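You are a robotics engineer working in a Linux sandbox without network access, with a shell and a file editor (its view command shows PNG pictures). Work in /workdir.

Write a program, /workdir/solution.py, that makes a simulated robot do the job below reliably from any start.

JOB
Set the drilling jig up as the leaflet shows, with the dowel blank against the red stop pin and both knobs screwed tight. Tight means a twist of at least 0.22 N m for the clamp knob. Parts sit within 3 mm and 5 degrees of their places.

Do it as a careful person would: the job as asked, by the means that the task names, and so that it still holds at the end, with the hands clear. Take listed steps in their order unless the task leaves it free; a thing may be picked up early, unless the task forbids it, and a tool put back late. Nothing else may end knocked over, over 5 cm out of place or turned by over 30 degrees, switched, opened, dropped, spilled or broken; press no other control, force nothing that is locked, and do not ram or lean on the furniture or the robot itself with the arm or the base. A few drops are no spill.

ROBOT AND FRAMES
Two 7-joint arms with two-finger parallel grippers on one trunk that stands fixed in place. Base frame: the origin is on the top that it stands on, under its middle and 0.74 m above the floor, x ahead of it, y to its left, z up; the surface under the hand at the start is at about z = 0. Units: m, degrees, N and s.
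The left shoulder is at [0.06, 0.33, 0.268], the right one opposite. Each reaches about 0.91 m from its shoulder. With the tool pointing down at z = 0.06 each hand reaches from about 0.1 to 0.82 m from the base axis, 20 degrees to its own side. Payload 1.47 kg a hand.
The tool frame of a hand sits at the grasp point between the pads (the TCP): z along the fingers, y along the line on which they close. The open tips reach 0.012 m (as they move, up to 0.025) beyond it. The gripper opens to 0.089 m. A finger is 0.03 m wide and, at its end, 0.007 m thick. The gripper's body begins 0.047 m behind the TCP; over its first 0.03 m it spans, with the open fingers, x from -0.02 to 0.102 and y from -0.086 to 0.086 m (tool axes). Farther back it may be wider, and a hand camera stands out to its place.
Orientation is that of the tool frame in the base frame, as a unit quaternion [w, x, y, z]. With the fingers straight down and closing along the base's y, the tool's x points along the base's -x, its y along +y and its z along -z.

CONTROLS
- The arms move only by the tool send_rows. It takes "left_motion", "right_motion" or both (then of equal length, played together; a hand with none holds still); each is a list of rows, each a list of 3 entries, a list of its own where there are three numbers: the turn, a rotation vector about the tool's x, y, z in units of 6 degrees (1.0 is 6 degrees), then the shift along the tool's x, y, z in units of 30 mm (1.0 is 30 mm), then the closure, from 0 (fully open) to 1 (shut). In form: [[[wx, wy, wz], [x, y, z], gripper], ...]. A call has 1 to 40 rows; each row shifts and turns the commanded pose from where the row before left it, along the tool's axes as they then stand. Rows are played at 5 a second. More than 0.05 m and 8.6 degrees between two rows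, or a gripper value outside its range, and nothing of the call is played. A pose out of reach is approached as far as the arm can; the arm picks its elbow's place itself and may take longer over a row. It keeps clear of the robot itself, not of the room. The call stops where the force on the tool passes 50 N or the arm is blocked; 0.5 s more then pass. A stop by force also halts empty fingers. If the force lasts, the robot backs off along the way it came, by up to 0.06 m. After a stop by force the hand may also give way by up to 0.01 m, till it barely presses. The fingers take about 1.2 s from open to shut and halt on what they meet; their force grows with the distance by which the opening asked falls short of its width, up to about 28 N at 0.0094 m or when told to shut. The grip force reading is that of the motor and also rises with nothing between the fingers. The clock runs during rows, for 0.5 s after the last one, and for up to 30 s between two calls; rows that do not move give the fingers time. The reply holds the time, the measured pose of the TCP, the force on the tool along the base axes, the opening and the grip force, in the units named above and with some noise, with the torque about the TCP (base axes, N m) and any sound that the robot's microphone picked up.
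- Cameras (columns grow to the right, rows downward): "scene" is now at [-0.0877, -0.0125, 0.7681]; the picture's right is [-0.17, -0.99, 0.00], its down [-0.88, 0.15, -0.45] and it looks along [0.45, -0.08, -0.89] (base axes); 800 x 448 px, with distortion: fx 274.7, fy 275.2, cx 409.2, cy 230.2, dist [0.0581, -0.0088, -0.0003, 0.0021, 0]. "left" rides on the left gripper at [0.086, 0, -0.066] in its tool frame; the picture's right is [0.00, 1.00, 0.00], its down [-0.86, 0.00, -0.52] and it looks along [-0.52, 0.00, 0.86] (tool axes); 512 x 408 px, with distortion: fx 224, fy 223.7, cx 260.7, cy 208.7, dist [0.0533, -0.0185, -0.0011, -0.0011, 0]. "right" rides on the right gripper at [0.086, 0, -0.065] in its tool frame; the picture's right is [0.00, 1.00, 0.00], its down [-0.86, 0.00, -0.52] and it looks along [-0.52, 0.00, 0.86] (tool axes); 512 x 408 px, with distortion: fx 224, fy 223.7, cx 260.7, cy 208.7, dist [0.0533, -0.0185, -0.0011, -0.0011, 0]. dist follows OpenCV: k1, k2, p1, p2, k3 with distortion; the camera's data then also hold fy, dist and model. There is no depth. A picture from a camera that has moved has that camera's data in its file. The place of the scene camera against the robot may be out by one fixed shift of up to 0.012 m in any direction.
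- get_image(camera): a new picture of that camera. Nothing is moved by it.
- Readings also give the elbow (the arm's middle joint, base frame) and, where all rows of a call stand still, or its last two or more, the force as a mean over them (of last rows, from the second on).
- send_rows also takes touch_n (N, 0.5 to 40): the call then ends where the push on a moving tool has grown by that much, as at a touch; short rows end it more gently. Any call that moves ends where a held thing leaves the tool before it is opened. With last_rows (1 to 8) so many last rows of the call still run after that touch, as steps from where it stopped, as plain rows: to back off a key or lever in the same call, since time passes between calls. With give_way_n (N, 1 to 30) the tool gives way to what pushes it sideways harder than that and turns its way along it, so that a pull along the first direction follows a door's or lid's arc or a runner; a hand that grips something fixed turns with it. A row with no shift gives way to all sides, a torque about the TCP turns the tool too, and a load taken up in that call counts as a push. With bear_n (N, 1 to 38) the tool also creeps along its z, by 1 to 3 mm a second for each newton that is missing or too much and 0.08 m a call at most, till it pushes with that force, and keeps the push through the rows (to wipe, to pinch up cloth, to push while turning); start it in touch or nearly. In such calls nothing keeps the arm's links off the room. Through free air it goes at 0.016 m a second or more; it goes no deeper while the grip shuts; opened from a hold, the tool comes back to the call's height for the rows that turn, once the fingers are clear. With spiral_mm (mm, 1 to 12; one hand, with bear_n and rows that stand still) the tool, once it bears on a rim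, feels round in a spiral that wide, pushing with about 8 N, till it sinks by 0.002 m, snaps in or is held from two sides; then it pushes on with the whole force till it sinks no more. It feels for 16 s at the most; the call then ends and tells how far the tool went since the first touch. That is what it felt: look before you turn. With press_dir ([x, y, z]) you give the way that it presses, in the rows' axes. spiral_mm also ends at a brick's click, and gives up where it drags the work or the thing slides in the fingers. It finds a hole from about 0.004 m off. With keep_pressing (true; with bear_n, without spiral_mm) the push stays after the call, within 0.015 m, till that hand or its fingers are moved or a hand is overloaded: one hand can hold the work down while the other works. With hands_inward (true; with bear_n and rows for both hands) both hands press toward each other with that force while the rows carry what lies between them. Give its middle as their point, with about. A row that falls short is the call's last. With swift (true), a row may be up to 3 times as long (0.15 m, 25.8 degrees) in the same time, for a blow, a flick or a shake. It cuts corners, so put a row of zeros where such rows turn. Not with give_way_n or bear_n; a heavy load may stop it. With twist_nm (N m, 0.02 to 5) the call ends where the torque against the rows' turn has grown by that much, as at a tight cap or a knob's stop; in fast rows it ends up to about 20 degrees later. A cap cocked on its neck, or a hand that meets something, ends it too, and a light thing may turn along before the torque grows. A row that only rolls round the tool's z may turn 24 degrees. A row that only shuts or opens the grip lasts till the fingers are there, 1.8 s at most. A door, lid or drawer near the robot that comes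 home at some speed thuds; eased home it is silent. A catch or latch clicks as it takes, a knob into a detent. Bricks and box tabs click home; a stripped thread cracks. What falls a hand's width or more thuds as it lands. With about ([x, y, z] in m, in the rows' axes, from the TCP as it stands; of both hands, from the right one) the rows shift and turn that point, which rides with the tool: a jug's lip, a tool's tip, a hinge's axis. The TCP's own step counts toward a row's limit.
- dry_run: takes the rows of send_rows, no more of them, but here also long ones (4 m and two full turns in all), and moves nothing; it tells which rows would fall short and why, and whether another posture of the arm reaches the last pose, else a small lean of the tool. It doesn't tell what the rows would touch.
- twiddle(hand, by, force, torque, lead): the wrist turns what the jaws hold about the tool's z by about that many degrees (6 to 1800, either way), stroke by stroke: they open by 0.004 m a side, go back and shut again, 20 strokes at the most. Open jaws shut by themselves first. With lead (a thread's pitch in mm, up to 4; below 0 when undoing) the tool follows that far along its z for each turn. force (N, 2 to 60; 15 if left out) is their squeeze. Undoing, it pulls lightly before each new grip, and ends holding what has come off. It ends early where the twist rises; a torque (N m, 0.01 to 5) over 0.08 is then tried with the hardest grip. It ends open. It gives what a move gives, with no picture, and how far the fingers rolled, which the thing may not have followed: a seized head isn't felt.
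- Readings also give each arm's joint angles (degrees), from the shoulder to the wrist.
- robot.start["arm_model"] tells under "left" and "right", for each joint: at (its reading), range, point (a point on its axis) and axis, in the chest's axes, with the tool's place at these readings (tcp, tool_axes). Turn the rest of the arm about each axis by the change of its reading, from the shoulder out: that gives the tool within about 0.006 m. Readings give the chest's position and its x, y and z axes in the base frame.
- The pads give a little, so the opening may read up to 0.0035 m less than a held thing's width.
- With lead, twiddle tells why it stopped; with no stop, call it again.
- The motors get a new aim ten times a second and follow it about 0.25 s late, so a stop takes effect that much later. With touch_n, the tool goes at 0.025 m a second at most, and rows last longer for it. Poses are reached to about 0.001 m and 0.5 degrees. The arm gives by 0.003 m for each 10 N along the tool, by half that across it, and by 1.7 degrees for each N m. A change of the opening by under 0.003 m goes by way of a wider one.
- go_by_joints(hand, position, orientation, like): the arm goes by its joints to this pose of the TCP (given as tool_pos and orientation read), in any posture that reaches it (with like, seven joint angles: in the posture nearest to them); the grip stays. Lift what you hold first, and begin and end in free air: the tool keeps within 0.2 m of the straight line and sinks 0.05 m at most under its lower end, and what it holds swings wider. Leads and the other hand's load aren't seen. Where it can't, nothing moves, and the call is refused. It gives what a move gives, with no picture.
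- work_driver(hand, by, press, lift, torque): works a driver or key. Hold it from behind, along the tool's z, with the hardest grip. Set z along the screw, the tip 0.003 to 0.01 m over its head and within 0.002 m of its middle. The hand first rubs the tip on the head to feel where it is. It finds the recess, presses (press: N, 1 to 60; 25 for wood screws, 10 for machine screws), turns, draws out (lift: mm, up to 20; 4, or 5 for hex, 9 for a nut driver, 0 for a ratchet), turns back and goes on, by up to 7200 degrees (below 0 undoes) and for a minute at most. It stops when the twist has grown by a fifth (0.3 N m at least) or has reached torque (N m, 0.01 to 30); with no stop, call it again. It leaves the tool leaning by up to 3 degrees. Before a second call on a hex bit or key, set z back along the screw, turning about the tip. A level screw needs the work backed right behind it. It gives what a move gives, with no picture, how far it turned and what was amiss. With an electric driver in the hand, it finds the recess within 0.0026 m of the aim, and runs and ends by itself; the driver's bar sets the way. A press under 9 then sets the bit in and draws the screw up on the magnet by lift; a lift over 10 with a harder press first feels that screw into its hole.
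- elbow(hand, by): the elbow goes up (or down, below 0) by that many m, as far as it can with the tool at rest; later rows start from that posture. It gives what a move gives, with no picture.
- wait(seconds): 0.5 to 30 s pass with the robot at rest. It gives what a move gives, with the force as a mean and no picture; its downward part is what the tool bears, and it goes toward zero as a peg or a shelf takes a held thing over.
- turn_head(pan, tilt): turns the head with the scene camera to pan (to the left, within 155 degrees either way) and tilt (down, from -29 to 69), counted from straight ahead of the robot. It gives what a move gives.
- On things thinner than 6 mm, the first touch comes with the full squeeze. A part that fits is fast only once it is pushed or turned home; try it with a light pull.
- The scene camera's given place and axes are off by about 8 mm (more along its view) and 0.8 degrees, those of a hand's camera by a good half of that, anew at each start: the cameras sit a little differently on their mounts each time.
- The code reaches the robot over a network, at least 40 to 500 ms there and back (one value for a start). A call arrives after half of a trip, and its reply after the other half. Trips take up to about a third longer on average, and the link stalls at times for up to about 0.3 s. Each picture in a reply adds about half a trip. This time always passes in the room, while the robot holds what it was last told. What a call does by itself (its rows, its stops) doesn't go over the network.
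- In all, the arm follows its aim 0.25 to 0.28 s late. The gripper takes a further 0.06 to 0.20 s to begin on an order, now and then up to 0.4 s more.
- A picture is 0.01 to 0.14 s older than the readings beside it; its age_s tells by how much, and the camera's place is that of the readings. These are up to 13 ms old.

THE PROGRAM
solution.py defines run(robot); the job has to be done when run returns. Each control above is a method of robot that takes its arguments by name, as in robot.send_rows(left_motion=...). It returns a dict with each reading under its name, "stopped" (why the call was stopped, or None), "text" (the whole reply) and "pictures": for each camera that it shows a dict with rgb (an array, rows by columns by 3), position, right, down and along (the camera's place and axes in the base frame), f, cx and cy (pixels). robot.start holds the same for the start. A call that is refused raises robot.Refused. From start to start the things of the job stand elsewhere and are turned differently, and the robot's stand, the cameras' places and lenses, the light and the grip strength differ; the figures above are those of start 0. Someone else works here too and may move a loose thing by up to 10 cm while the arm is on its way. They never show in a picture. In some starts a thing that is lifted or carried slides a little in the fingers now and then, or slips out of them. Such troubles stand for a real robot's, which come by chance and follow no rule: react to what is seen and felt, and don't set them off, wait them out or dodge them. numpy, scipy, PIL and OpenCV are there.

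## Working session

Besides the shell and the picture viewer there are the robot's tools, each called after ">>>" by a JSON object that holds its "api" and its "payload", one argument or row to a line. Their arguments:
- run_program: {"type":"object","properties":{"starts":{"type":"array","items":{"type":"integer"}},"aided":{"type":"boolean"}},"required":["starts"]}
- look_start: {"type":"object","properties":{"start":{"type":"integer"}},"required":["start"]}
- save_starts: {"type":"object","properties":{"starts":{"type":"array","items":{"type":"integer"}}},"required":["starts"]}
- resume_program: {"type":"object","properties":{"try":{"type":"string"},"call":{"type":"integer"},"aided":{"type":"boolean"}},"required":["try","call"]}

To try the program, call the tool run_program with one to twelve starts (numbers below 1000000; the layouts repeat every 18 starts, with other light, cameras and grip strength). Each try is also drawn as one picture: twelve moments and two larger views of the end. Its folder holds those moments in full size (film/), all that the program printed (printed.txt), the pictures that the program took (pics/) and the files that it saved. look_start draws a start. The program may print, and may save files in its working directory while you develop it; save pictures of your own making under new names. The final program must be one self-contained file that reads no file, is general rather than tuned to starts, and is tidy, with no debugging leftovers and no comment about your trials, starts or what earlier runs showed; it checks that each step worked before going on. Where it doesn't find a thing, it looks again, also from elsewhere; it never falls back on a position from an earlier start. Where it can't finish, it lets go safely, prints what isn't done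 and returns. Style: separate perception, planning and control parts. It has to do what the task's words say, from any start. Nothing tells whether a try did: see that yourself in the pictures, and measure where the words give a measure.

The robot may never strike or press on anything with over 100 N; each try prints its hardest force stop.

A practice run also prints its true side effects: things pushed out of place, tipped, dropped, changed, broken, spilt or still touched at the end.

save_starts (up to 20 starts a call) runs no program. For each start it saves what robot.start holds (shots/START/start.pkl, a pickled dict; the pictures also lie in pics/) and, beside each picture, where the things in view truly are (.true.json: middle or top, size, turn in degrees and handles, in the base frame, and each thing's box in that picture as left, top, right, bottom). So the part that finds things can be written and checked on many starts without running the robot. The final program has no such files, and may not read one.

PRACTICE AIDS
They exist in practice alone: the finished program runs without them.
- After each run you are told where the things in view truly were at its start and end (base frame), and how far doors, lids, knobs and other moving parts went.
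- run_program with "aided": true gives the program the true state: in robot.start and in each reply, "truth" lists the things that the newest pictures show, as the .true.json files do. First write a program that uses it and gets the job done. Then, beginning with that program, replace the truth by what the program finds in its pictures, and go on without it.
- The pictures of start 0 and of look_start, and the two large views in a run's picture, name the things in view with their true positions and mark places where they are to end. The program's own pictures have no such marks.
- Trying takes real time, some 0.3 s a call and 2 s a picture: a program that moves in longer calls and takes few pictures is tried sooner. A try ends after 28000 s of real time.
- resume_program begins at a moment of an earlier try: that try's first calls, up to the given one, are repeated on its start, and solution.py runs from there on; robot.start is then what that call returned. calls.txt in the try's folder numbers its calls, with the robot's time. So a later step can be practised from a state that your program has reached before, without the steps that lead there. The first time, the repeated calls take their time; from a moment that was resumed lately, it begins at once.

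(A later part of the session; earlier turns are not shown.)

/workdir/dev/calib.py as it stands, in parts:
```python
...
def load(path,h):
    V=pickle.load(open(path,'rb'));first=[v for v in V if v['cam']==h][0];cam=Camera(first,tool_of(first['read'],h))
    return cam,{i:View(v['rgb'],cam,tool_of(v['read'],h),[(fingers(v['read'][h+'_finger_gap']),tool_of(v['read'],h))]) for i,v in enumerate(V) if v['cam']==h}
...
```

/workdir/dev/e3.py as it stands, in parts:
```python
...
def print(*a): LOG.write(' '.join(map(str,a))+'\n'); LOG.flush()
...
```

```bash
cd /workdir && cat src/g_kin.py src/h_plan.py
```

```text
# ======================================================================================================================
# Planning
# ======================================================================================================================

def hand_balls(gap):
    """Balls (x, y, z, radius) that fill the hand at this opening, in the tool's frame."""
    half, tip = gap / 2 / MM, tip_reach(gap) / MM
    side = [(x, half + 3.5, tip - 4, 4) for x in (-11, -4, 4, 11)]
    side += [(x, half + 6.5, tip - back, 7) for x in (-8, 0, 8) for back in (14, 24, 34)]
    side += [(0, half + 6, tip - 48, 14), (0, 44 + 0.68 * half, tip - 78, 13), (0, 26 + 0.84 * half, tip - 63, 11)]
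    side += [(0, 33, -68, 21), (0, 25, -95, 30), (0, 16, -130, 38), (0, 42, -172, 14)]
    middle = [(0, 0, -68, 21), (-47, 0, -92, 18), (-47, 0, -114, 18), (92, 0, -80, 21), (60, 0, -105, 12),
              (0, 0, -180, 41), (0, 0, -220, 43), (0, 0, -255, 45)]
    return np.array(side + [(x, -y, z, r) for x, y, z, r in side] + middle) * MM


def moved_balls(balls, origin, axes):
    centres = origin[..., None, :] + balls[:, :3] @ np.swapaxes(axes, -1, -2)
    return np.concatenate([centres, np.broadcast_to(balls[:, 3:], centres.shape[:-1] + (1,))], -1)


def ball_gaps(balls, others):
    """The free distance from each ball to the nearest of the others."""
    squares = (np.sum(balls[..., :3] ** 2, -1)[..., None] + np.sum(others[..., None, :, :3] ** 2, -1)
               - 2 * balls[..., :3] @ np.swapaxes(others[..., :3], -1, -2))
    return np.min(np.sqrt(np.maximum(squares, 0)) - others[..., None, :, 3], -1) - balls[..., 3]


class ArmModel:
    """The kinematics of one arm, with its joints' axes alternately along and across the links, and its bulk."""

    def __init__(self, model, chest):
        frame, points, axes = np.eye(4), [], []
        for axis, point, reading in zip(np.array(model["axis"]), np.array(model["point"]), model["at"]):
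            points.append(carry(frame, point))
            axes.append(frame[:3, :3] @ axis)
            frame = frame @ pose(point) @ nudge(np.r_[0, 0, 0, -axis * reading * DEG]) @ pose(-point)
        in_plane = np.array([1.0, 0.0, 1.0])
        self.signs = np.sign(np.sum(axes, 1))
        self.shoulder = points[0] + chest
        self.upper_arm = (points[3] - points[0]) * in_plane
        self.forearm = (points[5] - points[3]) * in_plane
        self.hand = (carry(frame, model["tcp"]) - points[5]) * in_plane
        self.tool_axes = np.round(frame[:3, :3] @ np.transpose(model["tool_axes"]))
        self.limits = np.array(model["range"]) * DEG
        self.column = COLUMN_BALLS + np.r_[self.shoulder[:2], 0, 0]

    def links(self, joints):
        """The origins and axes of shoulder, elbow, wrist and tool, for one posture or many."""
        q = np.moveaxis(np.asarray(joints) * self.signs, -1, 0)
        at_shoulder = rot_z(q[0]) @ rot_y(q[1])
        above_elbow = at_shoulder @ rot_z(q[2])
        at_elbow = above_elbow @ rot_y(q[3])
        at_wrist = at_elbow @ rot_z(q[4])
        beyond_wrist = at_wrist @ rot_y(q[5])
        elbow = self.shoulder + above_elbow @ self.upper_arm
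        wrist = elbow + at_elbow @ self.forearm
        return [(self.shoulder + 0 * elbow, at_shoulder), (elbow, at_elbow), (wrist, at_wrist),
                (wrist + beyond_wrist @ self.hand, beyond_wrist @ rot_z(q[6]) @ self.tool_axes)]

    def tool(self, joints):
        return pose(*self.links(joints)[-1])

    def balls(self, joints, on_tool):
        """The balls that fill the arm, from the shoulder out, and then the given ones that ride on its tool."""
        groups = [UPPER_ARM_BALLS, ELBOW_BALLS, WRIST_BALLS, on_tool]
        return np.concatenate([moved_balls(group, *link) for link, group in zip(self.links(joints), groups)], -2)

    def margins(self, joints):
        return np.minimum(joints - self.limits[:, 0], self.limits[:, 1] - joints)

    def postures(self, tool, step=10 * DEG):
        """The joint angles that reach a tool pose, for angles of the last joint a step apart."""
        heading = np.arctan2(*(tool[:3, 3] - self.shoulder)[1::-1])
        across = rot_z(heading)[:, 1] @ tool[:3, :3] @ self.tool_axes.T
        q7 = wrap(np.arctan2(across[0], across[1]) + np.arange(0, 2 * np.pi, step))
        beyond_wrist = tool[:3, :3] @ self.tool_axes.T @ rot_z(-q7)
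        span = tool[:3, 3] - beyond_wrist @ self.hand - self.shoulder
        length = np.linalg.norm(span, axis=1)
        upper, fore = np.linalg.norm(self.upper_arm), np.linalg.norm(self.forearm)
        bend = (length ** 2 - upper ** 2 - fore ** 2) / (2 * upper * fore)
        q4 = np.arccos(np.clip(bend, -1, 1)) + np.arctan2(*self.upper_arm[::2]) - np.arctan2(*self.forearm[::2])
        folded, line = self.upper_arm + rot_y(q4) @ self.forearm, span / length[:, None]
        elbow_up = (rot_z(np.arctan2(line[:, 1], line[:, 0]))
                    @ rot_y(np.arccos(line[:, 2]) - np.arctan2(folded[:, 0], folded[:, 2])))
        # The elbow swings round the line from shoulder to wrist until the forearm is square to the sixth axis.
        forearm, sixth = (elbow_up @ rot_y(q4))[..., 2], beyond_wrist[..., 1]
        fixed = np.sum(forearm * line, 1) * np.sum(line * sixth, 1)
        cosine, sine = np.sum(forearm * sixth, 1) - fixed, np.sum(np.cross(line, forearm) * sixth, 1)
        swing = -fixed / (np.hypot(cosine, sine) + 1e-12)
        solvable = (np.abs(bend) < 1) & (np.abs(swing) < 1)
        found = []
        for side, lean in itertools.product((1, -1), repeat=2):
            angle = np.arctan2(sine, cosine) + side * np.arccos(np.clip(swing, -1, 1))
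            a = Rotation.from_rotvec(line * angle[:, None]).as_matrix() @ elbow_up
            b = np.swapaxes(a @ rot_y(q4), 1, 2) @ beyond_wrist
            joints = self.signs * np.c_[
                np.arctan2(lean * a[:, 1, 2], lean * a[:, 0, 2]), lean * np.arccos(np.clip(a[:, 2, 2], -1, 1)),
                np.arctan2(lean * a[:, 2, 1], -lean * a[:, 2, 0]), q4,
                np.arctan2(-b[:, 0, 1], b[:, 1, 1]), np.arctan2(-b[:, 2, 0], b[:, 2, 2]), q7]
            found.append(joints[solvable & np.all(self.margins(joints) > 0, 1)])
        return np.vstack(found)


COLUMN_BALLS = MM * np.array([(0, 0, 0, 66), (0, 0, 50, 53), (0, 0, 90, 53), (0, 0, 130, 53), (0, 0, 170, 53),
                              (0, 0, 215, 53)])
UPPER_ARM_BALLS = MM * np.array([(0, 0, 0, 52), (0, 75, 0, 55), (0, 70, 60, 52), (0, 25, 115, 52), (0, 0, 180, 48),
                                 (0, 0, 235, 48)])
ELBOW_BALLS = MM * np.array([(0, 40, 0, 52), (0, -10, 0, 52), (0, -68, 0, 48), (-40, -68, 40, 45), (-77, -62, 80, 45),
                             (-77, -10, 90, 48), (-77, 0, 150, 46), (-77, 0, 205, 45)])
WRIST_BALLS = MM * np.array([(0, 0, -90, 45), (0, 45, -55, 42), (0, 62, 0, 44), (0, 0, 0, 45)])

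FIRST_WRIST_BALL = len(UPPER_ARM_BALLS) + len(ELBOW_BALLS)


def solids_of(shape, frame, margin):
    """The shape's convex solids at this pose, grown by a margin, each as the normals and offsets of its faces."""
    return [(normals @ frame[:3, :3].T, offsets + normals @ frame[:3, :3].T @ frame[:3, 3] + margin)
            for normals, offsets in shape.solids]


def behind(normal, offset):
    """The solid that fills everything behind a plane."""
    return np.array([normal], float), np.array([offset])


class Planner:
    """Chooses postures and ways for one arm among convex solids and the balls that fill the other arm."""

    def __init__(self, arm, solids, other_arm):
        self.arm, self.other_arm = arm, other_arm
        self.normals, self.offsets = (np.concatenate(column) for column in zip(*solids))
        self.firsts = np.cumsum([0] + [len(offsets) for _, offsets in solids[:-1]])

    def gaps(self, balls):
        """The free distance round each ball; the bigger ones are less sure of their place."""
        heights = balls[..., :3] @ self.normals.T - self.offsets
        room = np.maximum.reduceat(heights, self.firsts, -1).min(-1) - balls[..., 3]
        unsure = np.interp(balls[..., 3], [0.015, 0.045], [0, 0.01])
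        return np.minimum(room, ball_gaps(balls, self.other_arm) - 0.03) - unsure

    def clearance(self, joints, on_tool):
        """The free distance round each ball of the arm, from the room and from the arm's own first links."""
        balls = self.arm.balls(joints, on_tool)
        gaps, outer = self.gaps(balls), balls[..., FIRST_WRIST_BALL:, :]
        own = np.minimum(ball_gaps(outer, self.arm.column), ball_gaps(outer, balls[..., :len(UPPER_ARM_BALLS), :]))
        gaps[..., FIRST_WRIST_BALL:] = np.minimum(gaps[..., FIRST_WRIST_BALL:], own - 0.008)
        return gaps

    def strain(self, joints):
        """How awkward postures are: near a joint's end, with the elbow swung aside, or with it close to something."""
        cramped = np.maximum(1 - self.arm.margins(joints) / EASY_MARGINS, 0)
        shoulder, elbow, wrist, _ = (origin for origin, _ in self.arm.links(joints))
        sideways = np.cross(wrist - shoulder, UP)
        swing = np.sum((elbow - shoulder) * sideways, -1) / (np.linalg.norm(sideways, axis=-1) + 1e-6)
        room = self.clearance(joints, np.zeros((0, 4)))[..., 2:].min(-1)
        return (6 * np.sum(cramped ** 2, -1) + 8 * np.abs(swing) + 10 * np.maximum(0.4 - elbow[..., 2], 0)
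                + 0.4 * np.abs(joints[..., 2]) + 0.25 * np.abs(joints[..., 4]) + 30 * np.maximum(0.04 - room, 0))

    def stance(self, tools, on_tool, near=None):
        """The cost and the postures of the easiest way for the tool to pass through nearby poses, or None."""
        spare = min(self.gaps(moved_balls(on_tool, tool[:3, 3], tool[:3, :3])).min() for tool in tools)
        if spare < 0:
            return None
        costs, chains = None, []
        for tool in tools:
            joints = self.arm.postures(tool, 5 * DEG)
            joints = joints[self.arm.margins(joints).min(1) > 4 * DEG]
            joints = joints[self.clearance(joints, on_tool[on_tool[:, 3] > 0.01]).min(1) > 0]
            if not len(joints):
                return None
            strain = self.strain(joints) / len(tools)
            if costs is None:
                costs, chains = strain + (0 if near is None else effort(joints, near)), joints[:, None]
            else:
                steps = np.abs(joints[:, None] - chains[:, -1]).max(2)
                total = costs + np.where(steps < 40 * DEG, 0.5 * steps, np.inf)
                costs = total.min(1) + strain
                chains = np.concatenate([chains[total.argmin(1)], joints[:, None]], 1)
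        cost = costs.min() + 200 * max(0.006 - spare, 0)
        return (cost, chains[costs.argmin()]) if np.isfinite(cost) else None

    def raised(self, joints):
        """The nearest posture with the tool somewhat higher."""
        postures = self.arm.postures(shifted(self.arm.tool(joints), 0.07 * UP), 5 * DEG)
        return min(postures, key=lambda posture: effort(posture, joints), default=joints)

    def route(self, start, goal, on_tool):
        """Postures that lead from start to goal in straight lines of the joints, or None."""
        pinched = [np.minimum(self.clearance(end, on_tool) - 2 * MM, 0) for end in (start, goal)]

        def free(first, last):
            joints = np.linspace(first, last, int(effort(first, last) / 0.012) + 2)
            allowed = [(effort(joints, end) < 0.25)[:, None] * depth for end, depth in zip((start, goal), pinched)]
            return np.all(self.clearance(joints, on_tool) >= np.minimum(*allowed))

        trees = [[[end], [end, above]] if free(end, above := self.raised(end)) else [[end]] for end in (start, goal)]
        way = next((out + back[::-1] for out in trees[0] for back in trees[1] if free(out[-1], back[-1])), None)
        chance = np.random.default_rng(0)
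        for attempt in range(0 if way else 1200):
            grown, other = trees[attempt % 2], trees[1 - attempt % 2]
            wish = start + chance.random() * (goal - start) + chance.normal(size=7) * min(0.1 + attempt / 200, 1.2)
            wish = np.clip(wish, self.arm.limits[:, 0] + 6 * DEG, self.arm.limits[:, 1] - 6 * DEG)
            branch = min(grown, key=lambda branch: effort(branch[-1], wish))
            tip = branch[-1] + (wish - branch[-1]) * min(1, chance.uniform(0.1, 0.5) / effort(wish, branch[-1]))
            if free(branch[-1], tip):
                grown.append(branch + [tip])
                facing = min(other, key=lambda branch: effort(branch[-1], tip))
                if free(tip, facing[-1]):
                    way = (grown[-1] + facing[::-1])[::-1 if attempt % 2 else 1]
                    break
        if way is None:
            return None
        kept = [0]
        while kept[-1] < len(way) - 1:
            kept.append(next(index for index in range(len(way) - 1, kept[-1], -1)
                             if index == kept[-1] + 1 or free(way[kept[-1]], way[index])))
        return [way[index] for index in kept[1:]]


EASY_MARGINS = DEG * np.array([25, 20, 25, 16, 30, 20, 45])
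SWEEP = np.array([0.45, 0.45, 0.3, 0.4, 0.2, 0.25, 0.08])


def effort(joints, others):
    """About how far the arm sweeps between postures."""
    return np.abs(joints - others) @ SWEEP


class Room:
    """What is known of the table: the wall beside it, the leaflets, the jig, the parts and their holders."""

    def __init__(self):
        self.wall, self.base, self.leaflets, self.holders, self.parts = None, None, [], {}, kit()
        self.doubt = 12 * MM

    @property
    def back(self):
        return min([frame[0, 3] + 0.193 for frame in self.leaflets], default=0.55)

    @property
    def area(self):
        return (0.0, self.back), (self.wall, self.base[1, 3] + 0.5)

    def seat(self, part):
        return self.base @ pose(np.array(part.seat) * MM)

    def fixtures(self):
        return [(LEAFLET, frame) for frame in self.leaflets] + ([] if self.base is None else [(BASE, self.base)])

    def things(self, but=None):
        return self.fixtures() + [(part.kind.shape, part.frame) for part in self.parts
                                  if part.frame is not None and part is not but]

    def solids(self, but=None, passing=False):
        """All that the arm must keep clear of; in passing, it keeps above whatever else may lie on the table."""
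        solids = [behind(UP, PASSING_HEIGHT if passing else 0.0), behind((0, 1, 0), self.wall + 2 * MM + self.doubt),
                  behind((-1, 0, 0), 8 * MM + self.doubt - self.back), *solids_of(STAND, np.eye(4), 10 * MM)]
        for shape, frame in self.things(but) + list(self.holders.values()):
            margin = (4 * MM + self.doubt if shape is LEAFLET else 0.5 * MM) + (8 * MM if passing else 0)
            solids += solids_of(shape, frame, margin)
        return solids


PASSING_HEIGHT = 0.066


def load_balls(shape, grip):
    """Points all over a held thing, as balls in the tool's frame."""
    points = carry(grip, np.vstack([shape.corners[::2], shape.points[::6]] + [rod[0] for rod in shape.rods]))
    return np.c_[points, np.zeros(len(points))]


def turns_of(period):
    """The turns about its z axis that bring a part with this period into a like pose."""
    return [upright(yaw=yaw * DEG) for yaw in range(0, 360, period or 15)]


def viewpoints(point, height, heading):
    """Poses of the tool at this height from which its camera looks down on the point, each with a cost."""
    for turn, slant in itertools.product((0, -20, 20, -40, 40), (15, 0, 28, 38)):
        yaw, ahead = (heading + turn) * DEG, (height + 0.066) * np.tan(slant * DEG) - 0.086
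        yield hanging(np.r_[point[:2], height] + ahead * rot_z(yaw)[:, 0], yaw), abs(turn) / 30 + abs(slant - 15) / 20
```

```bash
cd /workdir && cat src/i_hand.py src/j_crew.py src/k_job.py
```

```text
# ======================================================================================================================
# Control
# ======================================================================================================================

FULL_GAP = 0.0887


class Trouble(Exception):
    """A move or a look didn't come off as planned."""


class Hand:
    """One arm with its gripper and camera. Both hands share one dictionary with the latest readings."""

    def __init__(self, robot, readings, side):
        self.robot, self.readings, self.side = robot, readings, side
        self.arm = ArmModel(readings["arm_model"][side], np.array(readings["chest position"]))
        self.camera = Camera(readings["pictures"][side], self.tool)
        self.aim, self.closure = self.tool, 0.0
        self.load, self.grip = None, None  # the part held, and its pose in the tool's frame

    def reading(self, name):
        return np.array(self.readings[f"{self.side}_{name}"], float)

    @property
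    def tool(self):
        return pose(self.reading("tool_pos"), Rotation.from_quat(np.roll(self.reading("orientation"), -1)).as_matrix())

    @property
    def joints(self):
        return self.reading("joint angles") * DEG

    @property
    def gap(self):
        return float(self.reading("finger_gap"))

    def call(self, control, **arguments):
        """Runs one of the robot's controls, and tells why it stopped early, if it did."""
        try:
            reply = getattr(self.robot, control)(**arguments)
        except self.robot.Refused as refusal:
            raise Trouble(f"the {self.side} arm refused a move: {refusal}") from None
        self.readings.update(reply)
        return reply["stopped"]

    def send(self, rows, **options):
        """Plays rows of shift (m) and turn (rad) in the tool's axes, and keeps track of the pose they aim at."""
        motion = [[list(row[3:] / (6 * DEG)), list(row[:3] / 0.03), self.closure] for row in np.array(rows, float)]
        stopped = self.call("send_rows", **{f"{self.side}_motion": motion}, **options)
        for row in rows:
            self.aim = self.aim @ nudge(row)
        if stopped or "bear_n" in options or separation(self.aim, self.tool)[0] > 6 * MM:
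            self.aim = self.tool
        return stopped

    def rest(self, rows=2):
        self.send(np.zeros((rows, 6)))

    def rows_to(self, target, shares):
        """Rows that take the tool along the straight way to the target, through these shares of it."""
        way = inverse(self.aim) @ target
        turn = Rotation.from_matrix(way[:3, :3]).as_rotvec()
        return [(share - before) * np.r_[Rotation.from_rotvec(-before * turn).apply(way[:3, 3]), turn]
                for before, share in zip(np.r_[0, shares], shares)]

    def glide(self, target, step=0.02):
        """Moves the tool straight to the target through free air, easing in and out."""
        distance, angle = separation(self.aim, target)
        count = int(np.ceil(1.6 * max(distance / step, angle / (7 * DEG)))) + 1
        shares = (1 - np.cos(np.linspace(0, np.pi, min(count, 38) + 1)[1:])) / 2
        stopped = self.send(self.rows_to(target, shares) + [np.zeros(6)] * 2)
        if stopped or separation(self.tool, target)[0] > 4 * MM:
            raise Trouble(f"the {self.side} hand didn't get to its place ({stopped})")

    def feel(self, target, step, force):
        """Moves the tool straight toward the target by so much a row, and tells whether it touched something."""
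        while True:
            count = max(int(np.ceil(separation(self.aim, target)[0] / step)), 1)
            rows = self.rows_to(target, np.arange(1, count + 1) / count) + [np.zeros(6)]
            if self.send(rows[:40], touch_n=force):
                return True
            if count < 40:
                return False

    def swing(self, route):
        """Goes by the joints through the postures, in legs so short that the arm can only take the planned way."""
        for start, goal in zip([self.joints] + route, route):
            legs = int(np.ceil(np.max(np.abs(goal - start) / LONGEST_LEG)))
            for joints in np.linspace(start, goal, legs + 1)[1:]:
                tool = self.arm.tool(joints)
                stopped = self.call("go_by_joints", hand=self.side, position=list(tool[:3, 3]), like=list(joints / DEG),
                                    orientation=list(np.roll(Rotation.from_matrix(tool[:3, :3]).as_quat(), 1)))
                self.aim = self.tool if stopped else tool
                if stopped:
                    raise Trouble(f"the {self.side} arm was stopped on its way ({stopped})")
        self.rest()

    def open_to(self, gap):
        closure = float(np.clip(1 - gap / FULL_GAP, 0, 1))
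        if closure != self.closure:
            self.closure = closure
            self.rest(3)

    def shut(self):
        self.closure = 1.0
        self.rest(4)

    def balls(self):
        """The balls that fill the hand and what it holds, in the tool's frame."""
        held = [] if self.load is None else [load_balls(self.load.kind.shape, self.grip)]
        return np.vstack([hand_balls(self.gap), *held])

    def bulk(self, joints=None):
        """The balls that fill the whole arm, in this posture or the present one."""
        return np.vstack([self.arm.column, self.arm.balls(self.joints if joints is None else joints, self.balls())])

    def view(self, picture, other):
        """A picture of this hand's camera, with both arms where they are now."""
        links = self.bulk()[:len(COLUMN_BALLS) + FIRST_WRIST_BALL]
        return View(picture["rgb"], self.camera, self.tool, [(finger_shape(self.gap), self.tool)],
                    np.vstack([links, other.bulk()]))


LONGEST_LEG = DEG * np.array([45, 35, 45, 35, 60, 50, 200])


class Crew:
    """Both hands at work in the room: one moves while the other waits at its rest."""

    def __init__(self, robot, room):
        self.robot, self.room, self.readings = robot, room, dict(robot.start)
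        self.left, self.right = (Hand(robot, self.readings, side) for side in ("left", "right"))
        self.rests = {}

    def other(self, hand):
        return self.left if hand is self.right else self.right

    def look(self, hand):
        return hand.view(self.robot.get_image(camera=hand.side)["pictures"][hand.side], self.other(hand))

    def planner(self, hand, but=None):
        """Plans the hand's work for when the other one is at its rest."""
        other = self.other(hand)
        return Planner(hand.arm, self.room.solids(but), other.bulk(self.rests.get(other)))

    def choose_rest(self, hand):
        """A posture high on the hand's own side, well away from the column of air over the jig."""
        outward = 1 if hand is self.left else -1
        planner = Planner(hand.arm, self.room.solids(), self.other(hand).arm.column)
        over_jig = np.array([(*carry(self.room.base, (x, 0, z)), 0) for x in (-0.12, 0, 0.12) for z in (0.2, 0.3, 0.4)])
        options = []
        for bearing, reach, height in itertools.product(range(-10, 91, 10), (0.17, 0.25), (0.34, 0.44)):
            yaw = outward * bearing * DEG
            tool = hanging(hand.arm.shoulder * (1, 1, 0) + reach * rot_z(yaw)[:, 0] + height * UP, yaw)
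            if stance := planner.stance([tool], hand_balls(FULL_GAP)):
                room = ball_gaps(hand.bulk(stance[1][0]), over_jig).min()
                options.append((stance[0] + 30 * max(0.25 - room, 0) + abs(bearing) / 100, stance[1][0]))
        if not options:
            raise Trouble(f"there is no room for the {hand.side} arm")
        self.rests[hand] = min(options, key=lambda option: option[0])[1]

    def go(self, hand, joints):
        """Takes the arm to a posture by a free way."""
        planner = Planner(hand.arm, self.room.solids(hand.load, passing=True), self.other(hand).bulk())
        route = planner.route(hand.joints, joints, hand.balls())
        dbg(' go', hand.side, fmt(hand.arm.tool(joints)), np.round(joints / DEG), 'route', route and len(route))  #dbg
        if route is None:
            raise Trouble(f"there is no free way for the {hand.side} arm")
        hand.swing(route)

    def park(self, hand):
        if effort(hand.joints, self.rests[hand]) > 0.15:
            self.go(hand, self.rests[hand])

    def look_at(self, hand, point, height, heading, most=6.0):
        """A picture of the point from about this height and heading, or None if the arm can't easily take one."""
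        planner, options = self.planner(hand), []
        for tool, cost in viewpoints(point, height, heading):
            if stance := planner.stance([tool], hand.balls(), hand.joints):
                options.append((stance[0] + cost, stance[1][0]))
        cost, joints = min(options, key=lambda option: option[0], default=(np.inf, None))
        if cost > most:
            dbg(' no view', hand.side, point, height, heading, cost)  #dbg
            return None
        self.park(self.other(hand))
        self.go(hand, joints)
        return self.look(hand)


# ======================================================================================================================
# The job
# ======================================================================================================================

SURE = 0.4
# Where each hand looks first: the point from the jig's middle, and the tool's height and heading.
SURVEY = {"right": [(0.1, 0, 0.3, 0), (0, 0, 0.17, -90), (0, 0, 0.17, -20), (0, 0, 0.17, 50), (0, -0.05, 0.3, 90),
                    (0.08, -0.27, 0.3, 90), (-0.1, -0.27, 0.3, 0), (-0.1, 0, 0.3, 0)],
          "left": [(-0.05, 0.25, 0.3, 0), (0.12, 0.25, 0.3, 0), (0, 0.05, 0.3, 90), (0, 0, 0.17, 70), (0, 0, 0.17, -20),
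                   (0, 0, 0.17, -110)]}


class Job:
    def __init__(self, robot):
        self.room = Room()
        self.crew = Crew(robot, self.room)
        self.hands = [self.crew.right, self.crew.left]

    def survey(self):
        crew, room, pictures = self.crew, self.room, self.crew.readings["pictures"]
        first = {hand: hand.view(pictures[hand.side], crew.other(hand)) for hand in self.hands}
        scene = View(pictures["scene"]["rgb"], Camera(pictures["scene"], np.eye(4)), np.eye(4),
                     balls=np.vstack([hand.bulk() for hand in self.hands]))
        room.base, room.leaflets = find_base([*first.values(), scene]), find_leaflets([*first.values(), scene])
        room.wall = find_wall([first[crew.right]], room.fixtures())
        for hand in self.hands:
            crew.choose_rest(hand)
        views = {}
        for hand in self.hands:
            found = [crew.look_at(hand, room.base[:2, 3] + (x, y), *way) for x, y, *way in SURVEY[hand.side]]
            views[hand] = [view for view in found if view]
            room.base = calibrate(views[hand], room.base, hand is not self.hands[0])
            views[hand].append(first[hand])
            if hand is crew.right:
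                room.wall, room.doubt = find_wall(views[hand], room.fixtures()), 0.0
        views = sum(views.values(), [])
        room.leaflets = find_leaflets(views)
        for kind in dict.fromkeys(part.kind for part in room.parts):
            found = find_parts(views, kind, upright(z=kind.perch * MM), room.area, room.things())
            dbg(' found', kind.name, *[fmt(f) + ' %.2f' % s for f, s in found[:3]])  #dbg
            for part, (frame, score) in zip([part for part in room.parts if part.kind is kind], found):
                part.frame = frame if score > SURE else None
                if kind is DOWEL:
                    room.holders[kind] = (DOWEL_REST, upright(*frame[:2, 3], 0, yaw_of(frame)))
                if kind is PIN:
                    stand = pinpoint(views, PIN_STAND, upright(*frame[:2, 3]), 0.003, np.pi, room.things())[0]
                    room.holders[kind] = (PIN_STAND.shape, stand)

    def pick_stance(self, hand, planner, part, pinch):
        options = []
        for turn in turns_of(part.kind.period):
            tool = part.frame @ turn @ pinch.tool
            above = shifted(tool, (PASSING_HEIGHT + 0.012 - part.frame[2, 3]) * UP)
            for spare in (0.012, 0.006):
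                opening = min(pinch.width * MM + spare, FULL_GAP)
                if stance := planner.stance([above, tool], hand_balls(opening), hand.joints):
                    options.append((stance[0] + (0.012 - spare) * 200, stance[1][0], turn, opening))
                    break
        return min(options, key=lambda option: option[0], default=None)

    def place_stance(self, hand, planner, part, grip, width, near):
        options = []
        for turn in turns_of(0 if part.kind is KNOB else part.kind.period):
            tool = self.room.seat(part) @ turn @ inverse(grip)
            above = shifted(tool, (max(part.entry * MM + 0.014, PASSING_HEIGHT + 0.012) - part.seat[2] * MM) * UP)
            if stance := planner.stance([above, tool], hand_balls(min(width + 0.006, FULL_GAP)), near):
                options.append((stance[0], stance[1][0], turn))
        return min(options, key=lambda option: option[0], default=None)

    def choose(self, part):
        options = []
        for hand in self.hands:
            planner = self.crew.planner(hand, part)
            for pinch in part.kind.pinches:
                pick = self.pick_stance(hand, planner, part, pinch)
                place = pick and self.place_stance(hand, planner, part, inverse(pinch.tool), pinch.width * MM, pick[1])
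                dbg('   option', hand.side, pinch.tips, pinch.heading, pick and round(pick[0], 1), place and round(place[0], 1))  #dbg
                if place:
                    options.append((pick[0] + place[0] + pinch.cost, hand, pinch, *pick[1:]))
        if not options:
            raise Trouble(f"no hand can take the {part.kind.name} to its place")
        return min(options, key=lambda option: option[0])[1:]

    def pick(self, part):
        crew, room = self.crew, self.room
        hand, pinch, joints, turn, opening = self.choose(part)
        crew.park(crew.other(hand))
        hand.open_to(opening)
        crew.go(hand, joints)
        above, view = hand.aim, crew.look(hand)
        frame, score = pinpoint([view], part.kind, part.frame, 0.006, turn_step(part.kind.shape), room.things(part))
        dbg(' seen', fmt(frame), fmt(inverse(part.frame) @ frame), round(score, 2))  #dbg
        if score < SURE:
            raise Trouble(f"the {part.kind.name} isn't where it was")
        part.frame = frame
        tool = frame @ turn @ pinch.tool
        hand.glide(shifted(tool, (above[2, 3] - tool[2, 3]) * UP))
        if hand.feel(tool, 4 * MM, 5):
            raise Trouble("touched on the way down")
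        hand.shut()
        hand.load, hand.grip = part, inverse(hand.tool) @ frame @ turn
        hand.grip[1, 3] = inverse(pinch.tool)[1, 3]
        if abs(hand.gap - pinch.width * MM + 1.5 * MM) > 3 * MM:
            raise Trouble("wrong width")
        hand.glide(shifted(hand.aim, (above[2, 3] - tool[2, 3]) * UP), 0.012)
        return hand, pinch

    def place(self, hand, part, pinch):
        crew, room = self.crew, self.room
        _, joints, turn = self.place_stance(hand, crew.planner(hand, part), part, hand.grip, pinch.width * MM, hand.joints)
        crew.go(hand, joints)
        above, view = hand.aim, crew.look(hand)
        frame, score = find_in_hand(view, part.kind, view.tool @ hand.grip, ())
        hand.grip = inverse(view.tool) @ frame
        seat = room.seat(part) @ turn
        if part.kind is DOWEL:
            seat = shifted(seat, 3 * MM * room.base[:3, 0])

        def at(height):
            return shifted(seat, (height * MM - seat[2, 3]) * UP) @ inverse(hand.grip)

        def height():
            where = inverse(room.base) @ hand.tool @ hand.grip
            dbg('   at', np.round(where[:3, 3] / MM - (*part.seat[:2], 0), 1), 'entry', part.entry, 'seat', round(part.seat[2], 1))  #dbg
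            return where[2, 3] / MM

        hand.glide(at(part.entry + 8))
        hand.feel(at(part.entry + 3), 2 * MM, 3)
        height()
        touched = hand.feel(at(part.entry - 4), 1 * MM, 3)
        if height() > part.entry - 2.5 and touched:
            hand.send(np.zeros((5, 6)), bear_n=6, spiral_mm=3)
            height()
        if part.kind is KNOB:
            return self.screw(hand, part, height)
        hand.feel(at(part.seat[2] - 6), 1.5 * MM, 4)
        height()
        hand.rest(3)
        height()
        if part.kind is DOWEL:
            hand.glide(shifted(hand.aim, 0.7 * MM * UP))
            hand.feel(shifted(hand.aim, -8 * MM * room.base[:3, 0]), 0.6 * MM, 3)
            height()
        frame = hand.tool @ hand.grip
        hand.open_to(pinch.width * MM + 0.008)
        hand.load = None
        hand.glide(shifted(hand.aim, 0.05 * UP), 0.012)
        view = crew.look(hand)
        part.frame = room.seat(part) @ turn
        seen, score = refine([view], part.kind.shape, frame, [2 * MM] * 3 + [0.03] * 3, room.things(part))
        dbg(' placed', fmt(inverse(room.base) @ seen), part.seat, round(score, 2))  #dbg
        part.seated = True

    def screw(self, hand, part, height):
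        for _ in range(3):
            for sign in (1,):
                hand.send([np.r_[0, 0, 0, 0, 0, sign * 10 * DEG]] * 6 + [np.zeros(6)], bear_n=4, twist_nm=0.2)
                height()
        hand.open_to(0.04)
        hand.send([np.r_[0, 0, 0, 0, 0, -20 * DEG]] * 9 + [np.zeros(6)])
        self.crew.look(hand)
        hand.call("twiddle", hand=hand.side, by=720, lead=1.25, torque=0.35)
        height()
        self.crew.look(hand)
        raise Trouble("end of experiment")

    def run(self):
        self.survey()
        for part in self.room.parts:
            dbg('==', part.kind.name)  #dbg
            hand, pinch = self.pick(part)
            self.place(hand, part, pinch)


def run(robot):
    Job(robot).run()
```

```bash
cd /workdir && cat dev/env.py dev/tail.py dev/build.py dev/replay.py dev/fake.py tmp/t.py; ls runs tmp
```

```text
import sys,glob,time,json;sys.path.insert(0,'dev')
from tools import sheet,pickle
for f in sorted(glob.glob('src/*.py')): exec(compile(open(f).read(),f,'exec'))
np.set_printoptions(precision=3,suppress=True,linewidth=170)
def tool_of(r,h):
    q=r[h+'_orientation'];return pose(r[h+'_tool_pos'],Rotation.from_quat(q[1:]+q[:1]).as_matrix())
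def truth_of(i):
    T={}
    for c in ('scene','left','right'):
        for t in json.load(open(f'shots/{i%18}/pics/000_{c}.true.json'))['things']: T[(t['name'],tuple(t['centre']))]=t
    return list(T.values())
def draw(im,v,shape,frame,col=(0,255,0),blockers=(),scale=1,lo=(0,0)):
    for p in (v.edges(shape,frame,blockers)[1]-lo+0.5)*scale-0.5: cv2.circle(im,tuple((p*16).astype(int)),14,col,-1,cv2.LINE_AA,4)
def overlay(v,shape,frame,h=320,blockers=(),pad=14):
    px=v.pixels(carry(frame,shape.corners))
    lo=np.clip(px.min(0)-pad,0,(500,396)).astype(int);hi=np.maximum(px.max(0)+pad,lo+10).astype(int)
    im=v.rgb[lo[1]:hi[1],lo[0]:hi[0]].astype(np.uint8);scale=h/max(im.shape[:2])
    im=cv2.resize(im,None,fx=scale,fy=scale,interpolation=cv2.INTER_CUBIC);draw(im,v,shape,frame,blockers=blockers,scale=scale,lo=lo)
    return im
def load_calls(path):
    out=[]
    with open(path+'/calls.pkl','rb') as f:
        while True:
            try: n,k,r=pickle.load(f)
            except EOFError: break
            if isinstance(r,dict):
                for p in r['pictures'].values(): p['rgb']=cv2.imdecode(np.frombuffer(p['rgb'],np.uint8),1)
            out.append((n,k,r))
    return out
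def load_views(path):
    C=load_calls(path);rd=dict(C[0][2])
    class Rb: pass
    H={s:Hand(Rb,rd,s) for s in('left','right')};V={'left':[],'right':[]}
    def mk(s,p,n):
        h=H[s];o=H['left' if s=='right' else 'right']
        v=View(p['rgb'],h.camera,h.tool,[(finger_shape(h.gap),h.tool)],np.vstack([h.arm.column,o.arm.column,h.arm.balls(h.joints,hand_balls(h.gap))[:14],o.arm.balls(o.joints,hand_balls(o.gap))]));v.n=n;v.truth=rd.get('truth');V[s].append(v)
    for s in H: mk(s,rd['pictures'][s],0)
    for i,(n,k,r) in enumerate(C[1:],1):
        if isinstance(r,dict):
            rd.update(r)
            if n=='get_image' and k['camera'] in H: mk(k['camera'],r['pictures'][k['camera']],i)
    return H,V,C
def fmt(f):
    r = Rotation.from_matrix(f[:3, :3]).as_euler('ZYX', degrees=True)
    return '[%.1f %.1f %.1f | %.1f %.1f %.1f]' % (*(f[:3, 3] * 1000), *r)
def dbg(*a): print(*a)
def start_views(s):
    out=[]
    M={h:ArmModel(s['arm_model'][h],np.array(s['chest position'])) for h in('left','right')}
    B={h:np.vstack([M[h].column,M[h].balls(np.array(s[h+'_joint angles'])*DEG,hand_balls(0.089))]) for h in M}
    for h in('left','right'):
        T=tool_of(s,h);o='left' if h=='right' else 'right'
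        out.append(View(s['pictures'][h]['rgb'],Camera(s['pictures'][h],T),T,[(finger_shape(0.089),T)],np.vstack([B[o],B[h][:20]])))
    out.append(View(s['pictures']['scene']['rgb'],Camera(s['pictures']['scene'],np.eye(4)),np.eye(4),[],np.vstack(list(B.values()))))
    return out


# ---- development only: recording of calls and log ----
import pickle as _pickle, time as _time, traceback as _tb
np.set_printoptions(precision=2, suppress=True, linewidth=200)
_FILES = {}
def dbg(*a):
    if 'log' in _FILES: _FILES['log'].write(' '.join(map(str, a)) + '\n'); _FILES['log'].flush()
    elif _FILES.get('echo'): print(*a)
def fmt(f):
    r = Rotation.from_matrix(f[:3, :3]).as_euler('ZYX', degrees=True)
    return '[%.1f %.1f %.1f | %.1f %.1f %.1f]' % (*(f[:3, 3] * 1000), *r)
def _pack(reply):
    out = dict(reply)
    out['pictures'] = {c: dict(p, rgb=cv2.imencode('.png', np.asarray(p['rgb']))[1].tobytes()) for c, p in reply.get('pictures', {}).items()}
    return out
class _Recorder:
    def __init__(self, robot):
        self.robot, self.start, self.Refused, self.n = robot, robot.start, robot.Refused, 0
        self.file = open('calls.pkl', 'wb'); _pickle.dump(('start', {}, _pack(robot.start)), self.file)
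        self.cpu = _time.process_time()
    def __getattr__(self, name):
        def control(**k):
            self.n += 1
            cpu = _time.process_time() - self.cpu
            try: r = getattr(self.robot, name)(**k)
            except self.Refused as e:
                _pickle.dump((name, k, str(e)), self.file); self.file.flush(); dbg('  #%d' % self.n, name, 'REFUSED', e, np.round(k.get('like', []))); raise
            _pickle.dump((name, k, _pack(r)), self.file); self.file.flush()
            side = k.get('hand') or k.get('camera') or ('left' if 'left_motion' in k else 'right')
            o = {a: b for a, b in k.items() if a not in ('hand', 'camera', 'left_motion', 'right_motion', 'position', 'orientation', 'like')}
            line = '  #%d %s %s' % (self.n, name[:5], side[0].upper())
            if cpu > 1: line += ' cpu%.0f' % cpu
            if side + '_tool_pos' in r:
                q = r[side + '_orientation']
                J = np.array(r[side + '_joint angles'])
                line += ' t%.0f %s gap%.1f F%s M%s J%s' % (r['time_s'], fmt(pose(r[side + '_tool_pos'], Rotation.from_quat(q[1:] + q[:1]).as_matrix())), r[side + '_finger_gap'] * 1000, r[side + '_wrist_force'], r[side + '_ft_torque'], np.round(J).astype(int).tolist())
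                if 'like' in k and np.abs(J - k['like']).max() > 6: line += ' OFF%s' % np.round(J - k['like'])
                if side + '_motion' in k: line += ' n%d' % len(k[side + '_motion'])
            line = line.replace(', ', ' ')
            notes = [l for l in r['text'].split('\n') if l.split(':')[0] not in r and l != r.get('stopped')] if name != 'get_image' else []
            dbg(line, o or '', 'STOP ' + r['stopped'] if r.get('stopped') else '', notes or '', {a: b for a, b in r.items() if 'sound' in a or 'heard' in a} or '')
            self.cpu = _time.process_time()
            return r
        return control
_run = run
def run(robot):
    _FILES['log'] = open('log.txt', 'w')
    t = _time.time()
    try: _run(_Recorder(robot))
    except Exception: dbg(_tb.format_exc()); print(_tb.format_exc()[-600:])
    dbg('real s', round(_time.time() - t), 'cpu', round(_time.process_time()))
import glob,sys,re
final='final' in sys.argv
extra=[a for a in sys.argv[1:] if a.endswith('.py')]
s=''.join(open(f).read() for f in sorted(glob.glob('src/*.py')))
if final: s=''.join(l for l in s.splitlines(True) if not l.rstrip().endswith('#dbg'))
else: s+=''.join(open(f).read() for f in extra)+open('dev/tail.py').read()
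open('solution.py','w').write(s)
compile(s,'solution.py','exec')
print(len(s.splitlines()),'lines; longest',max(map(len,s.splitlines())))
# replays a recorded try offline as long as the calls agree in kind
class Replay:
    class Refused(Exception): pass
    def __init__(s,path,echo=False): s.C=load_calls(path);s.start=s.C[0][2];s.n=0;s.echo=echo
    def __getattr__(s,name):
        def f(**k):
            s.n+=1
            if s.n>=len(s.C) or s.C[s.n][0]!=name: raise SystemExit(f'diverged at {s.n}: {name}')
            r=s.C[s.n][2]
            if isinstance(r,str): raise s.Refused(r)
            return r
        return f
# kinematic stand-in for the robot, to catch errors before a try
class Fake:
    class Refused(Exception): pass
    def __init__(s,i):
        s.start=pickle.load(open(f'shots/{i}/start.pkl','rb'));s.start['truth']=truth_of(i);s.r=dict(s.start)
        s.M={h:ArmModel(s.start['arm_model'][h],np.array(s.start['chest position'])) for h in('left','right')}
    def go_by_joints(s,hand,position,orientation,like):
        s.r.update({hand+'_tool_pos':position,hand+'_orientation':orientation,hand+'_joint angles':like});return dict(s.r)
    def send_rows(s,**k): return dict(s.r)
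    def get_image(s,camera): return dict(s.r)
exec(open('dev/env.py').read());exec(open('dev/fake.py').read())
cal=pickle.load(open('tmp/cal5.pkl','rb'))
KN={'grooved backer':BACKER,'tail cradle':CRADLE,'stop pin':PIN,'dowel blank':DOWEL,'guide bridge':BRIDGE,'drill bushing':BUSHING,'thick washer':WASHER,'clamp knob':KNOB}
for s in (7,):
    H,V,C=load_views(f'runs/005_start{s}')
    b,H['right'].camera.mount,H['left'].camera.mount=cal[s]
    views=V['right']+V['left'];L=find_leaflets(views);print([fmt(f) for f in L])
    job=Job(Fake(s));room=job.room;room.base=b;room.leaflets=L;room.wall=find_wall(V['right'],room.fixtures());room.doubt=0
    for h in job.hands: job.crew.choose_rest(h);print(fmt(h.arm.tool(job.crew.rests[h])),job.crew.rests[h]/DEG)
    for kind in dict.fromkeys(p.kind for p in room.parts):
        t=time.time();F=find_parts(views,kind,upright(z=kind.perch*MM),room.area,room.things());print(kind.name,*[fmt(f)[:22]+' %.2f'%s for f,s in F[:3]],round(time.time()-t,1))
        for p,(f,sc) in zip([p for p in room.parts if p.kind is kind],F): p.frame=f
    for p in room.parts:
        t=time.time();print(p.kind.name);job.choose(p);print(round(time.time()-t,1));p.frame=room.seat(p)
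runs:
002_start0
003_start12
004_start8
005_start12
005_start13
005_start15
005_start2
005_start5
005_start7
006_start7

tmp:
a.png
b.png
c1.pkl
cal5.pkl
scenes0.png
scenes1.png
scenes2.png
t.py
t2.py
```

```bash
cd /workdir && ls runs/006_start7; head -c 2500 runs/006_start7/log.txt; echo; cat tmp/t2.py; cat dev/tools.py; python3 -c "
import json
for t in json.load(open('shots/7/pics/000_scene.true.json'))['things']: print(t)
" | cut -c1-260
```

```text
calls.pkl
calls.txt
film
film.png
log.txt
pics
printed.txt
solution.py
  #1 go_by L t2 [372.5 187.6 370.4 | -89.3 1.7 -179.3] gap88.8 F[-0.4 -0.5 0.7] M[-0.07 0.0 0.01] J[21 -25 4 118 0 88 -65]    
  #2 go_by L t4 [300.2 360.6 319.5 | 0.2 -0.1 179.9] gap88.8 F[-0.3 -0.1 -0.4] M[-0.02 0.01 0.01] J[-8 -47 0 140 0 87 -7]    
  #3 send_ L t5 [300.5 360.2 319.7 | 0.0 -0.1 180.0] gap88.8 F[-0.6 -0.4 0.1] M[0.0 0.05 0.0] J[-8 -47 0 140 0 87 -7] n2    
  #4 go_by R t7 [405.4 -333.6 312.5 | -120.7 0.6 -179.8] gap89.1 F[-0.1 -0.4 0.1] M[-0.07 0.02 0.04] J[-21 -28 16 128 8 78 112]    
  #5 go_by R t9 [394.9 -213.4 257.7 | -60.5 0.3 -179.2] gap89.1 F[0.0 0.3 -0.4] M[-0.03 -0.04 -0.01] J[10 -24 8 135 4 68 76]    
  #6 go_by R t11 [329.3 -99.2 199.4 | 0.3 0.0 179.9] gap89.1 F[0.2 0.1 -0.5] M[0.05 -0.06 -0.03] J[42 -20 -1 142 -1 58 41]    
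  #7 send_ R t12 [329.8 -99.5 199.8 | 0.0 0.0 180.0] gap89.1 F[1.2 -0.7 0.5] M[0.01 -0.03 0.02] J[42 -20 -1 142 0 58 41] n2    
  #8 send_ R t13 [329.8 -99.5 199.7 | 0.0 0.0 180.0] gap89.1 F[0.4 -0.3 0.2] M[0.0 -0.03 0.0] J[42 -20 -1 142 0 58 41] n2    
X [0. 0. 0.] 1 1 {} err [-0.2  0.5 -0.3] 9.7 | 0.0 0.0 180.0]
  #9 send_ R t15 [329.9 -100.5 150.3 | 0.0 0.0 180.0] gap89.1 F[-0.2 -0.3 1.3] M[-0.01 0.02 -0.04] J[41 -16 -1 147 0 49 41] n7    
X [  0.   0. -50.] 5 2 {} err [-0.1 -0.5  0.3] 0.3 | 0.0 0.0 180.0]
  #10 send_ R t16 [330.0 -100.4 150.4 | 0.0 0.0 180.0] gap89.1 F[0.2 0.1 -0.6] M[0.0 0.03 0.0] J[41 -16 -1 147 0 49 41] n2    
X [0. 0. 0.] 1 1 {} err [ 0.  -0.4  0.4] 0.4 | 0.0 0.0 180.0]
  #11 send_ R t18 [330.5 -99.1 145.1 | 0.0 0.0 180.0] gap89.1 F[-0.1 0.1 -0.1] M[0.01 -0.04 0.03] J[41 -15 -1 147 0 48 41] n6    
X [ 0.  0. -5.] 5 1 {} err [0.5 0.9 0.1] 5.1 | 0.0 0.0 180.0]
  #12 send_ R t20 [330.1 -99.3 139.8 | 0.0 0.0 180.0] gap89.1 F[-0.5 -0.4 0.0] M[0.01 0.03 0.0] J[41 -15 -1 148 0 47 41] n6 {'touch_n': 4}   
X [ 0.  0. -5.] 5 1 {'touch_n': 4} err [ 0.1  0.7 -0.2] 9.8 | 0.0 0.0 180.0]
  #13 send_ R t22 [330.1 -100.2 134.6 | 0.0 0.0 180.0] gap89.1 F[0.6 -0.6 0.4] M[-0.05 0.0 0.0] J[41 -14 -1 148 0 46 41] n6 {'touch_n': 4}   
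X [ 0.  0. -5.] 5 1 {'touch_n': 4} err [ 0.1 -0.2 -0.4] 4.6 | 0.0 0.0 180.0]
  #14 send_ R t24 [330.2 -100.1 134.7 | 0.0 0.0 180.0] gap89.1 F[-0.3 0.3 -0.3] M[0.0 -0.02 -0.02] J[41 -14 -1 148 0 46 41] n2    
X [0.4 0.  0. ] 1 1 {} err [-0.2 -0.1 -0.3] 4.7 | 0.0 0.0 180.0]
  #15 send_ R t25 [330.2 -100.1 134.7 | 0.0 0.0 180.0] gap89.1 F[-0.8 0.7 -0.8] M[-0.03 0.0 -0.02] J[41 -14 -1 148 0 46 41] n2    
X [0.4 0.  0. ] 1 1 {} err [-0.6 -0.1 -0.3] 4.7 | 0.0 0.0 180.0]
  #16 se
exec(open('dev/env.py').read())
cal=pickle.load(open('tmp/cal5.pkl','rb'))
ims=[]
for s,p in ((7,(0.5205,-0.132)),(13,(0.4125,-0.338))):
    H,V,C=load_views(f'runs/005_start{s}')
    b,H['right'].camera.mount,H['left'].camera.mount=cal[s]
    for v in (V['left'][0],V['right'][0],V['right'][3]):
        im=v.rgb.astype(np.uint8);draw(im,v,LEAFLET,upright(*p,0,(s==13)*DEG),(255,0,0))
        if s==13: draw(im,v,BACKER.shape,upright(0.436,-0.032,0,-81*DEG))
        ims.append(im)
sheet(ims,3,'tmp/a.png',1.2)
import cv2, numpy as np, pickle, glob
def sheet(ims,cols,path,scale=1.0,labels=None):
    out=[]
    for i,im in enumerate(ims):
        im=np.ascontiguousarray(im[...,::-1])
        if scale!=1: im=cv2.resize(im,None,fx=scale,fy=scale,interpolation=cv2.INTER_CUBIC if scale>1 else cv2.INTER_AREA)
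        else: im=im.copy()
        if labels is not None: cv2.putText(im,str(labels[i]),(4,16),0,0.5,(255,0,255),1,cv2.LINE_AA)
        out.append(im)
    h=max(o.shape[0] for o in out);w=max(o.shape[1] for o in out)
    out=[cv2.copyMakeBorder(o,0,h-o.shape[0],0,w-o.shape[1],cv2.BORDER_CONSTANT) for o in out]
    while len(out)%cols: out.append(np.zeros_like(out[0]))
    cv2.imwrite(path,np.vstack([np.hstack(out[i:i+cols]) for i in range(0,len(out),cols)]))
def proj(pic,X):
    Rc=np.c_[pic['right'],pic['down'],pic['along']]
    c=(X-pic['position'])@Rc
    z=np.maximum(c[...,2],1e-3);x=c[...,0]/z;y=c[...,1]/z
    k1,k2,p1,p2,_=pic['dist'];r2=np.minimum(x*x+y*y,3.5);g=1+k1*r2+k2*r2*r2
    u=pic['f']*(x*g+2*p1*x*y+p2*(r2+2*x*x))+pic['cx'];v=pic['fy']*(y*g+p1*(r2+2*y*y)+2*p2*x*y)+pic['cy']
    return np.stack([u,v],-1)
def ortho(pic,x0,x1,y0,y1,res,z=0,grid=None):
    xs=np.arange(x1,x0,-res);ys=np.arange(y1,y0,-res)
    X=np.stack(np.broadcast_arrays(xs[:,None],ys[None,:],z),-1)
    uv=proj(pic,X).astype(np.float32)
    im=cv2.remap(pic['rgb'],uv[...,0],uv[...,1],cv2.INTER_CUBIC)
    if grid:
        for x in np.arange(np.ceil(x0/grid),x1/grid)*grid:
            r=int(round((x1-x)/res));im[r:r+1,::4]=(0,0,255);cv2.putText(im,f'{x:.2f}',(0,r),0,0.35,(255,0,0),1)
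        for y in np.arange(np.ceil(y0/grid),y1/grid)*grid:
            c=int(round((y1-y)/res));im[::4,c:c+1]=(0,0,255);cv2.putText(im,f'{y:.2f}',(c,10),0,0.35,(255,0,0),1)
    return im
def plane(pic,o,eu,ev,u0,u1,v0,v1,res,grid=0.01,lab=2,gain=1.0):
    us=np.arange(u0,u1,res);vs=np.arange(v1,v0,-res)
    X=np.array(o)+us[None,:,None]*np.array(eu)+vs[:,None,None]*np.array(ev)
    uv=proj(pic,X).astype(np.float32)
    im=cv2.remap(pic['rgb'],uv[...,0],uv[...,1],cv2.INTER_CUBIC)
    im=(255*(im/255.)**gain).astype(np.uint8)
    for k in range(int(np.ceil(v0/grid)),int(v1/grid)+1):
        r=int(round((v1-k*grid)/res));im[r:r+1,::3]=(0,80,255)
        if k%lab==0: cv2.putText(im,f'{k*grid*1000:.0f}',(0,r+4),0,0.4,(255,0,0),1)
    for k in range(int(np.ceil(u0/grid)),int(u1/grid)+1):
        c=int(round((k*grid-u0)/res));im[::3,c:c+1]=(0,80,255)
        if k%lab==0: cv2.putText(im,f'{k*grid*1000:.0f}',(c-8,10),0,0.4,(255,0,0),1)
    return im
{'name': 'grooved backer', 'centre': [0.43, 0.168, 0.015], 'size': [0.084, 0.05, 0.029], 'yaw': 72.0, 'tilt': 0, 'foot_top_z': [0.0, 0.029], 'box': [248, 219, 289, 242]}
{'name': 'tail cradle', 'centre': [0.308, -0.311, 0.015], 'size': [0.03, 0.05, 0.029], 'yaw': -64.0, 'tilt': 0, 'foot_top_z': [0.0, 0.029], 'box': [453, 207, 476, 231]}
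{'name': 'stop pin', 'centre': [0.441, -0.401, 0.033], 'size': [0.012, 0.012, 0.058], 'yaw': -77.0, 'tilt': 0, 'foot_top_z': [0.004, 0.062], 'box': [473, 160, 480, 175]}
{'name': 'dowel blank', 'centre': [0.45, -0.153, 0.028], 'size': [0.254, 0.032, 0.032], 'yaw': -88.0, 'tilt': 0, 'foot_top_z': [0.012, 0.044], 'box': [342, 171, 435, 209]}
{'name': 'guide bridge', 'centre': [0.239, 0.151, 0.011], 'size': [0.08, 0.138, 0.022], 'yaw': -157.0, 'tilt': 0, 'foot_top_z': [0.0, 0.022], 'box': [254, 273, 319, 326]}
{'name': 'drill bushing', 'centre': [0.566, -0.428, 0.016], 'size': [0.028, 0.028, 0.031], 'yaw': -91.0, 'tilt': 0, 'foot_top_z': [0.0, 0.031], 'box': [462, 132, 472, 145]}
{'name': 'thick washer', 'centre': [0.207, -0.31, 0.004], 'size': [0.026, 0.026, 0.008], 'yaw': 98.0, 'tilt': 0, 'foot_top_z': [0.0, 0.008], 'box': [474, 250, 484, 260]}
{'name': 'drill bushing', 'centre': [0.154, -0.43, 0.016], 'size': [0.028, 0.028, 0.031], 'yaw': -122.0, 'tilt': 0, 'foot_top_z': [0.0, 0.031]}
{'name': 'thick washer', 'centre': [0.184, -0.242, 0.004], 'size': [0.026, 0.026, 0.008], 'yaw': -53.0, 'tilt': 0, 'foot_top_z': [0.0, 0.008], 'box': [451, 266, 462, 276]}
{'name': 'clamp knob', 'centre': [0.214, -0.422, 0.009], 'size': [0.034, 0.034, 0.018], 'yaw': -16.0, 'tilt': 0, 'foot_top_z': [0.0, 0.018]}
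{'name': 'clamp knob', 'centre': [0.318, -0.4, 0.009], 'size': [0.034, 0.034, 0.018], 'yaw': -152.0, 'tilt': 0, 'foot_top_z': [0.0, 0.018], 'box': [486, 201, 499, 214]}
{'name': 'pin stand', 'centre': [0.441, -0.401, 0.008], 'size': [0.04, 0.04, 0.016], 'yaw': -77.0, 'tilt': 0, 'foot_top_z': [0.0, 0.016], 'box': [465, 166, 485, 183]}
{'name': 'single dowel rest', 'centre': [0.45, -0.153, 0.009], 'size': [0.174, 0.046, 0.017], 'yaw': -88.0, 'tilt': 0, 'foot_top_z': [0.0, 0.017], 'box': [359, 187, 422, 211]}
{'name': 'drilling jig leaflet', 'centre': [0.617, -0.132, 0.133], 'size': [0.42, 0.193, 0.265], 'yaw': -90.0, 'tilt': 0, 'foot_top_z': [0.0, 0.265], 'box': [257, 39, 445, 196]}
```

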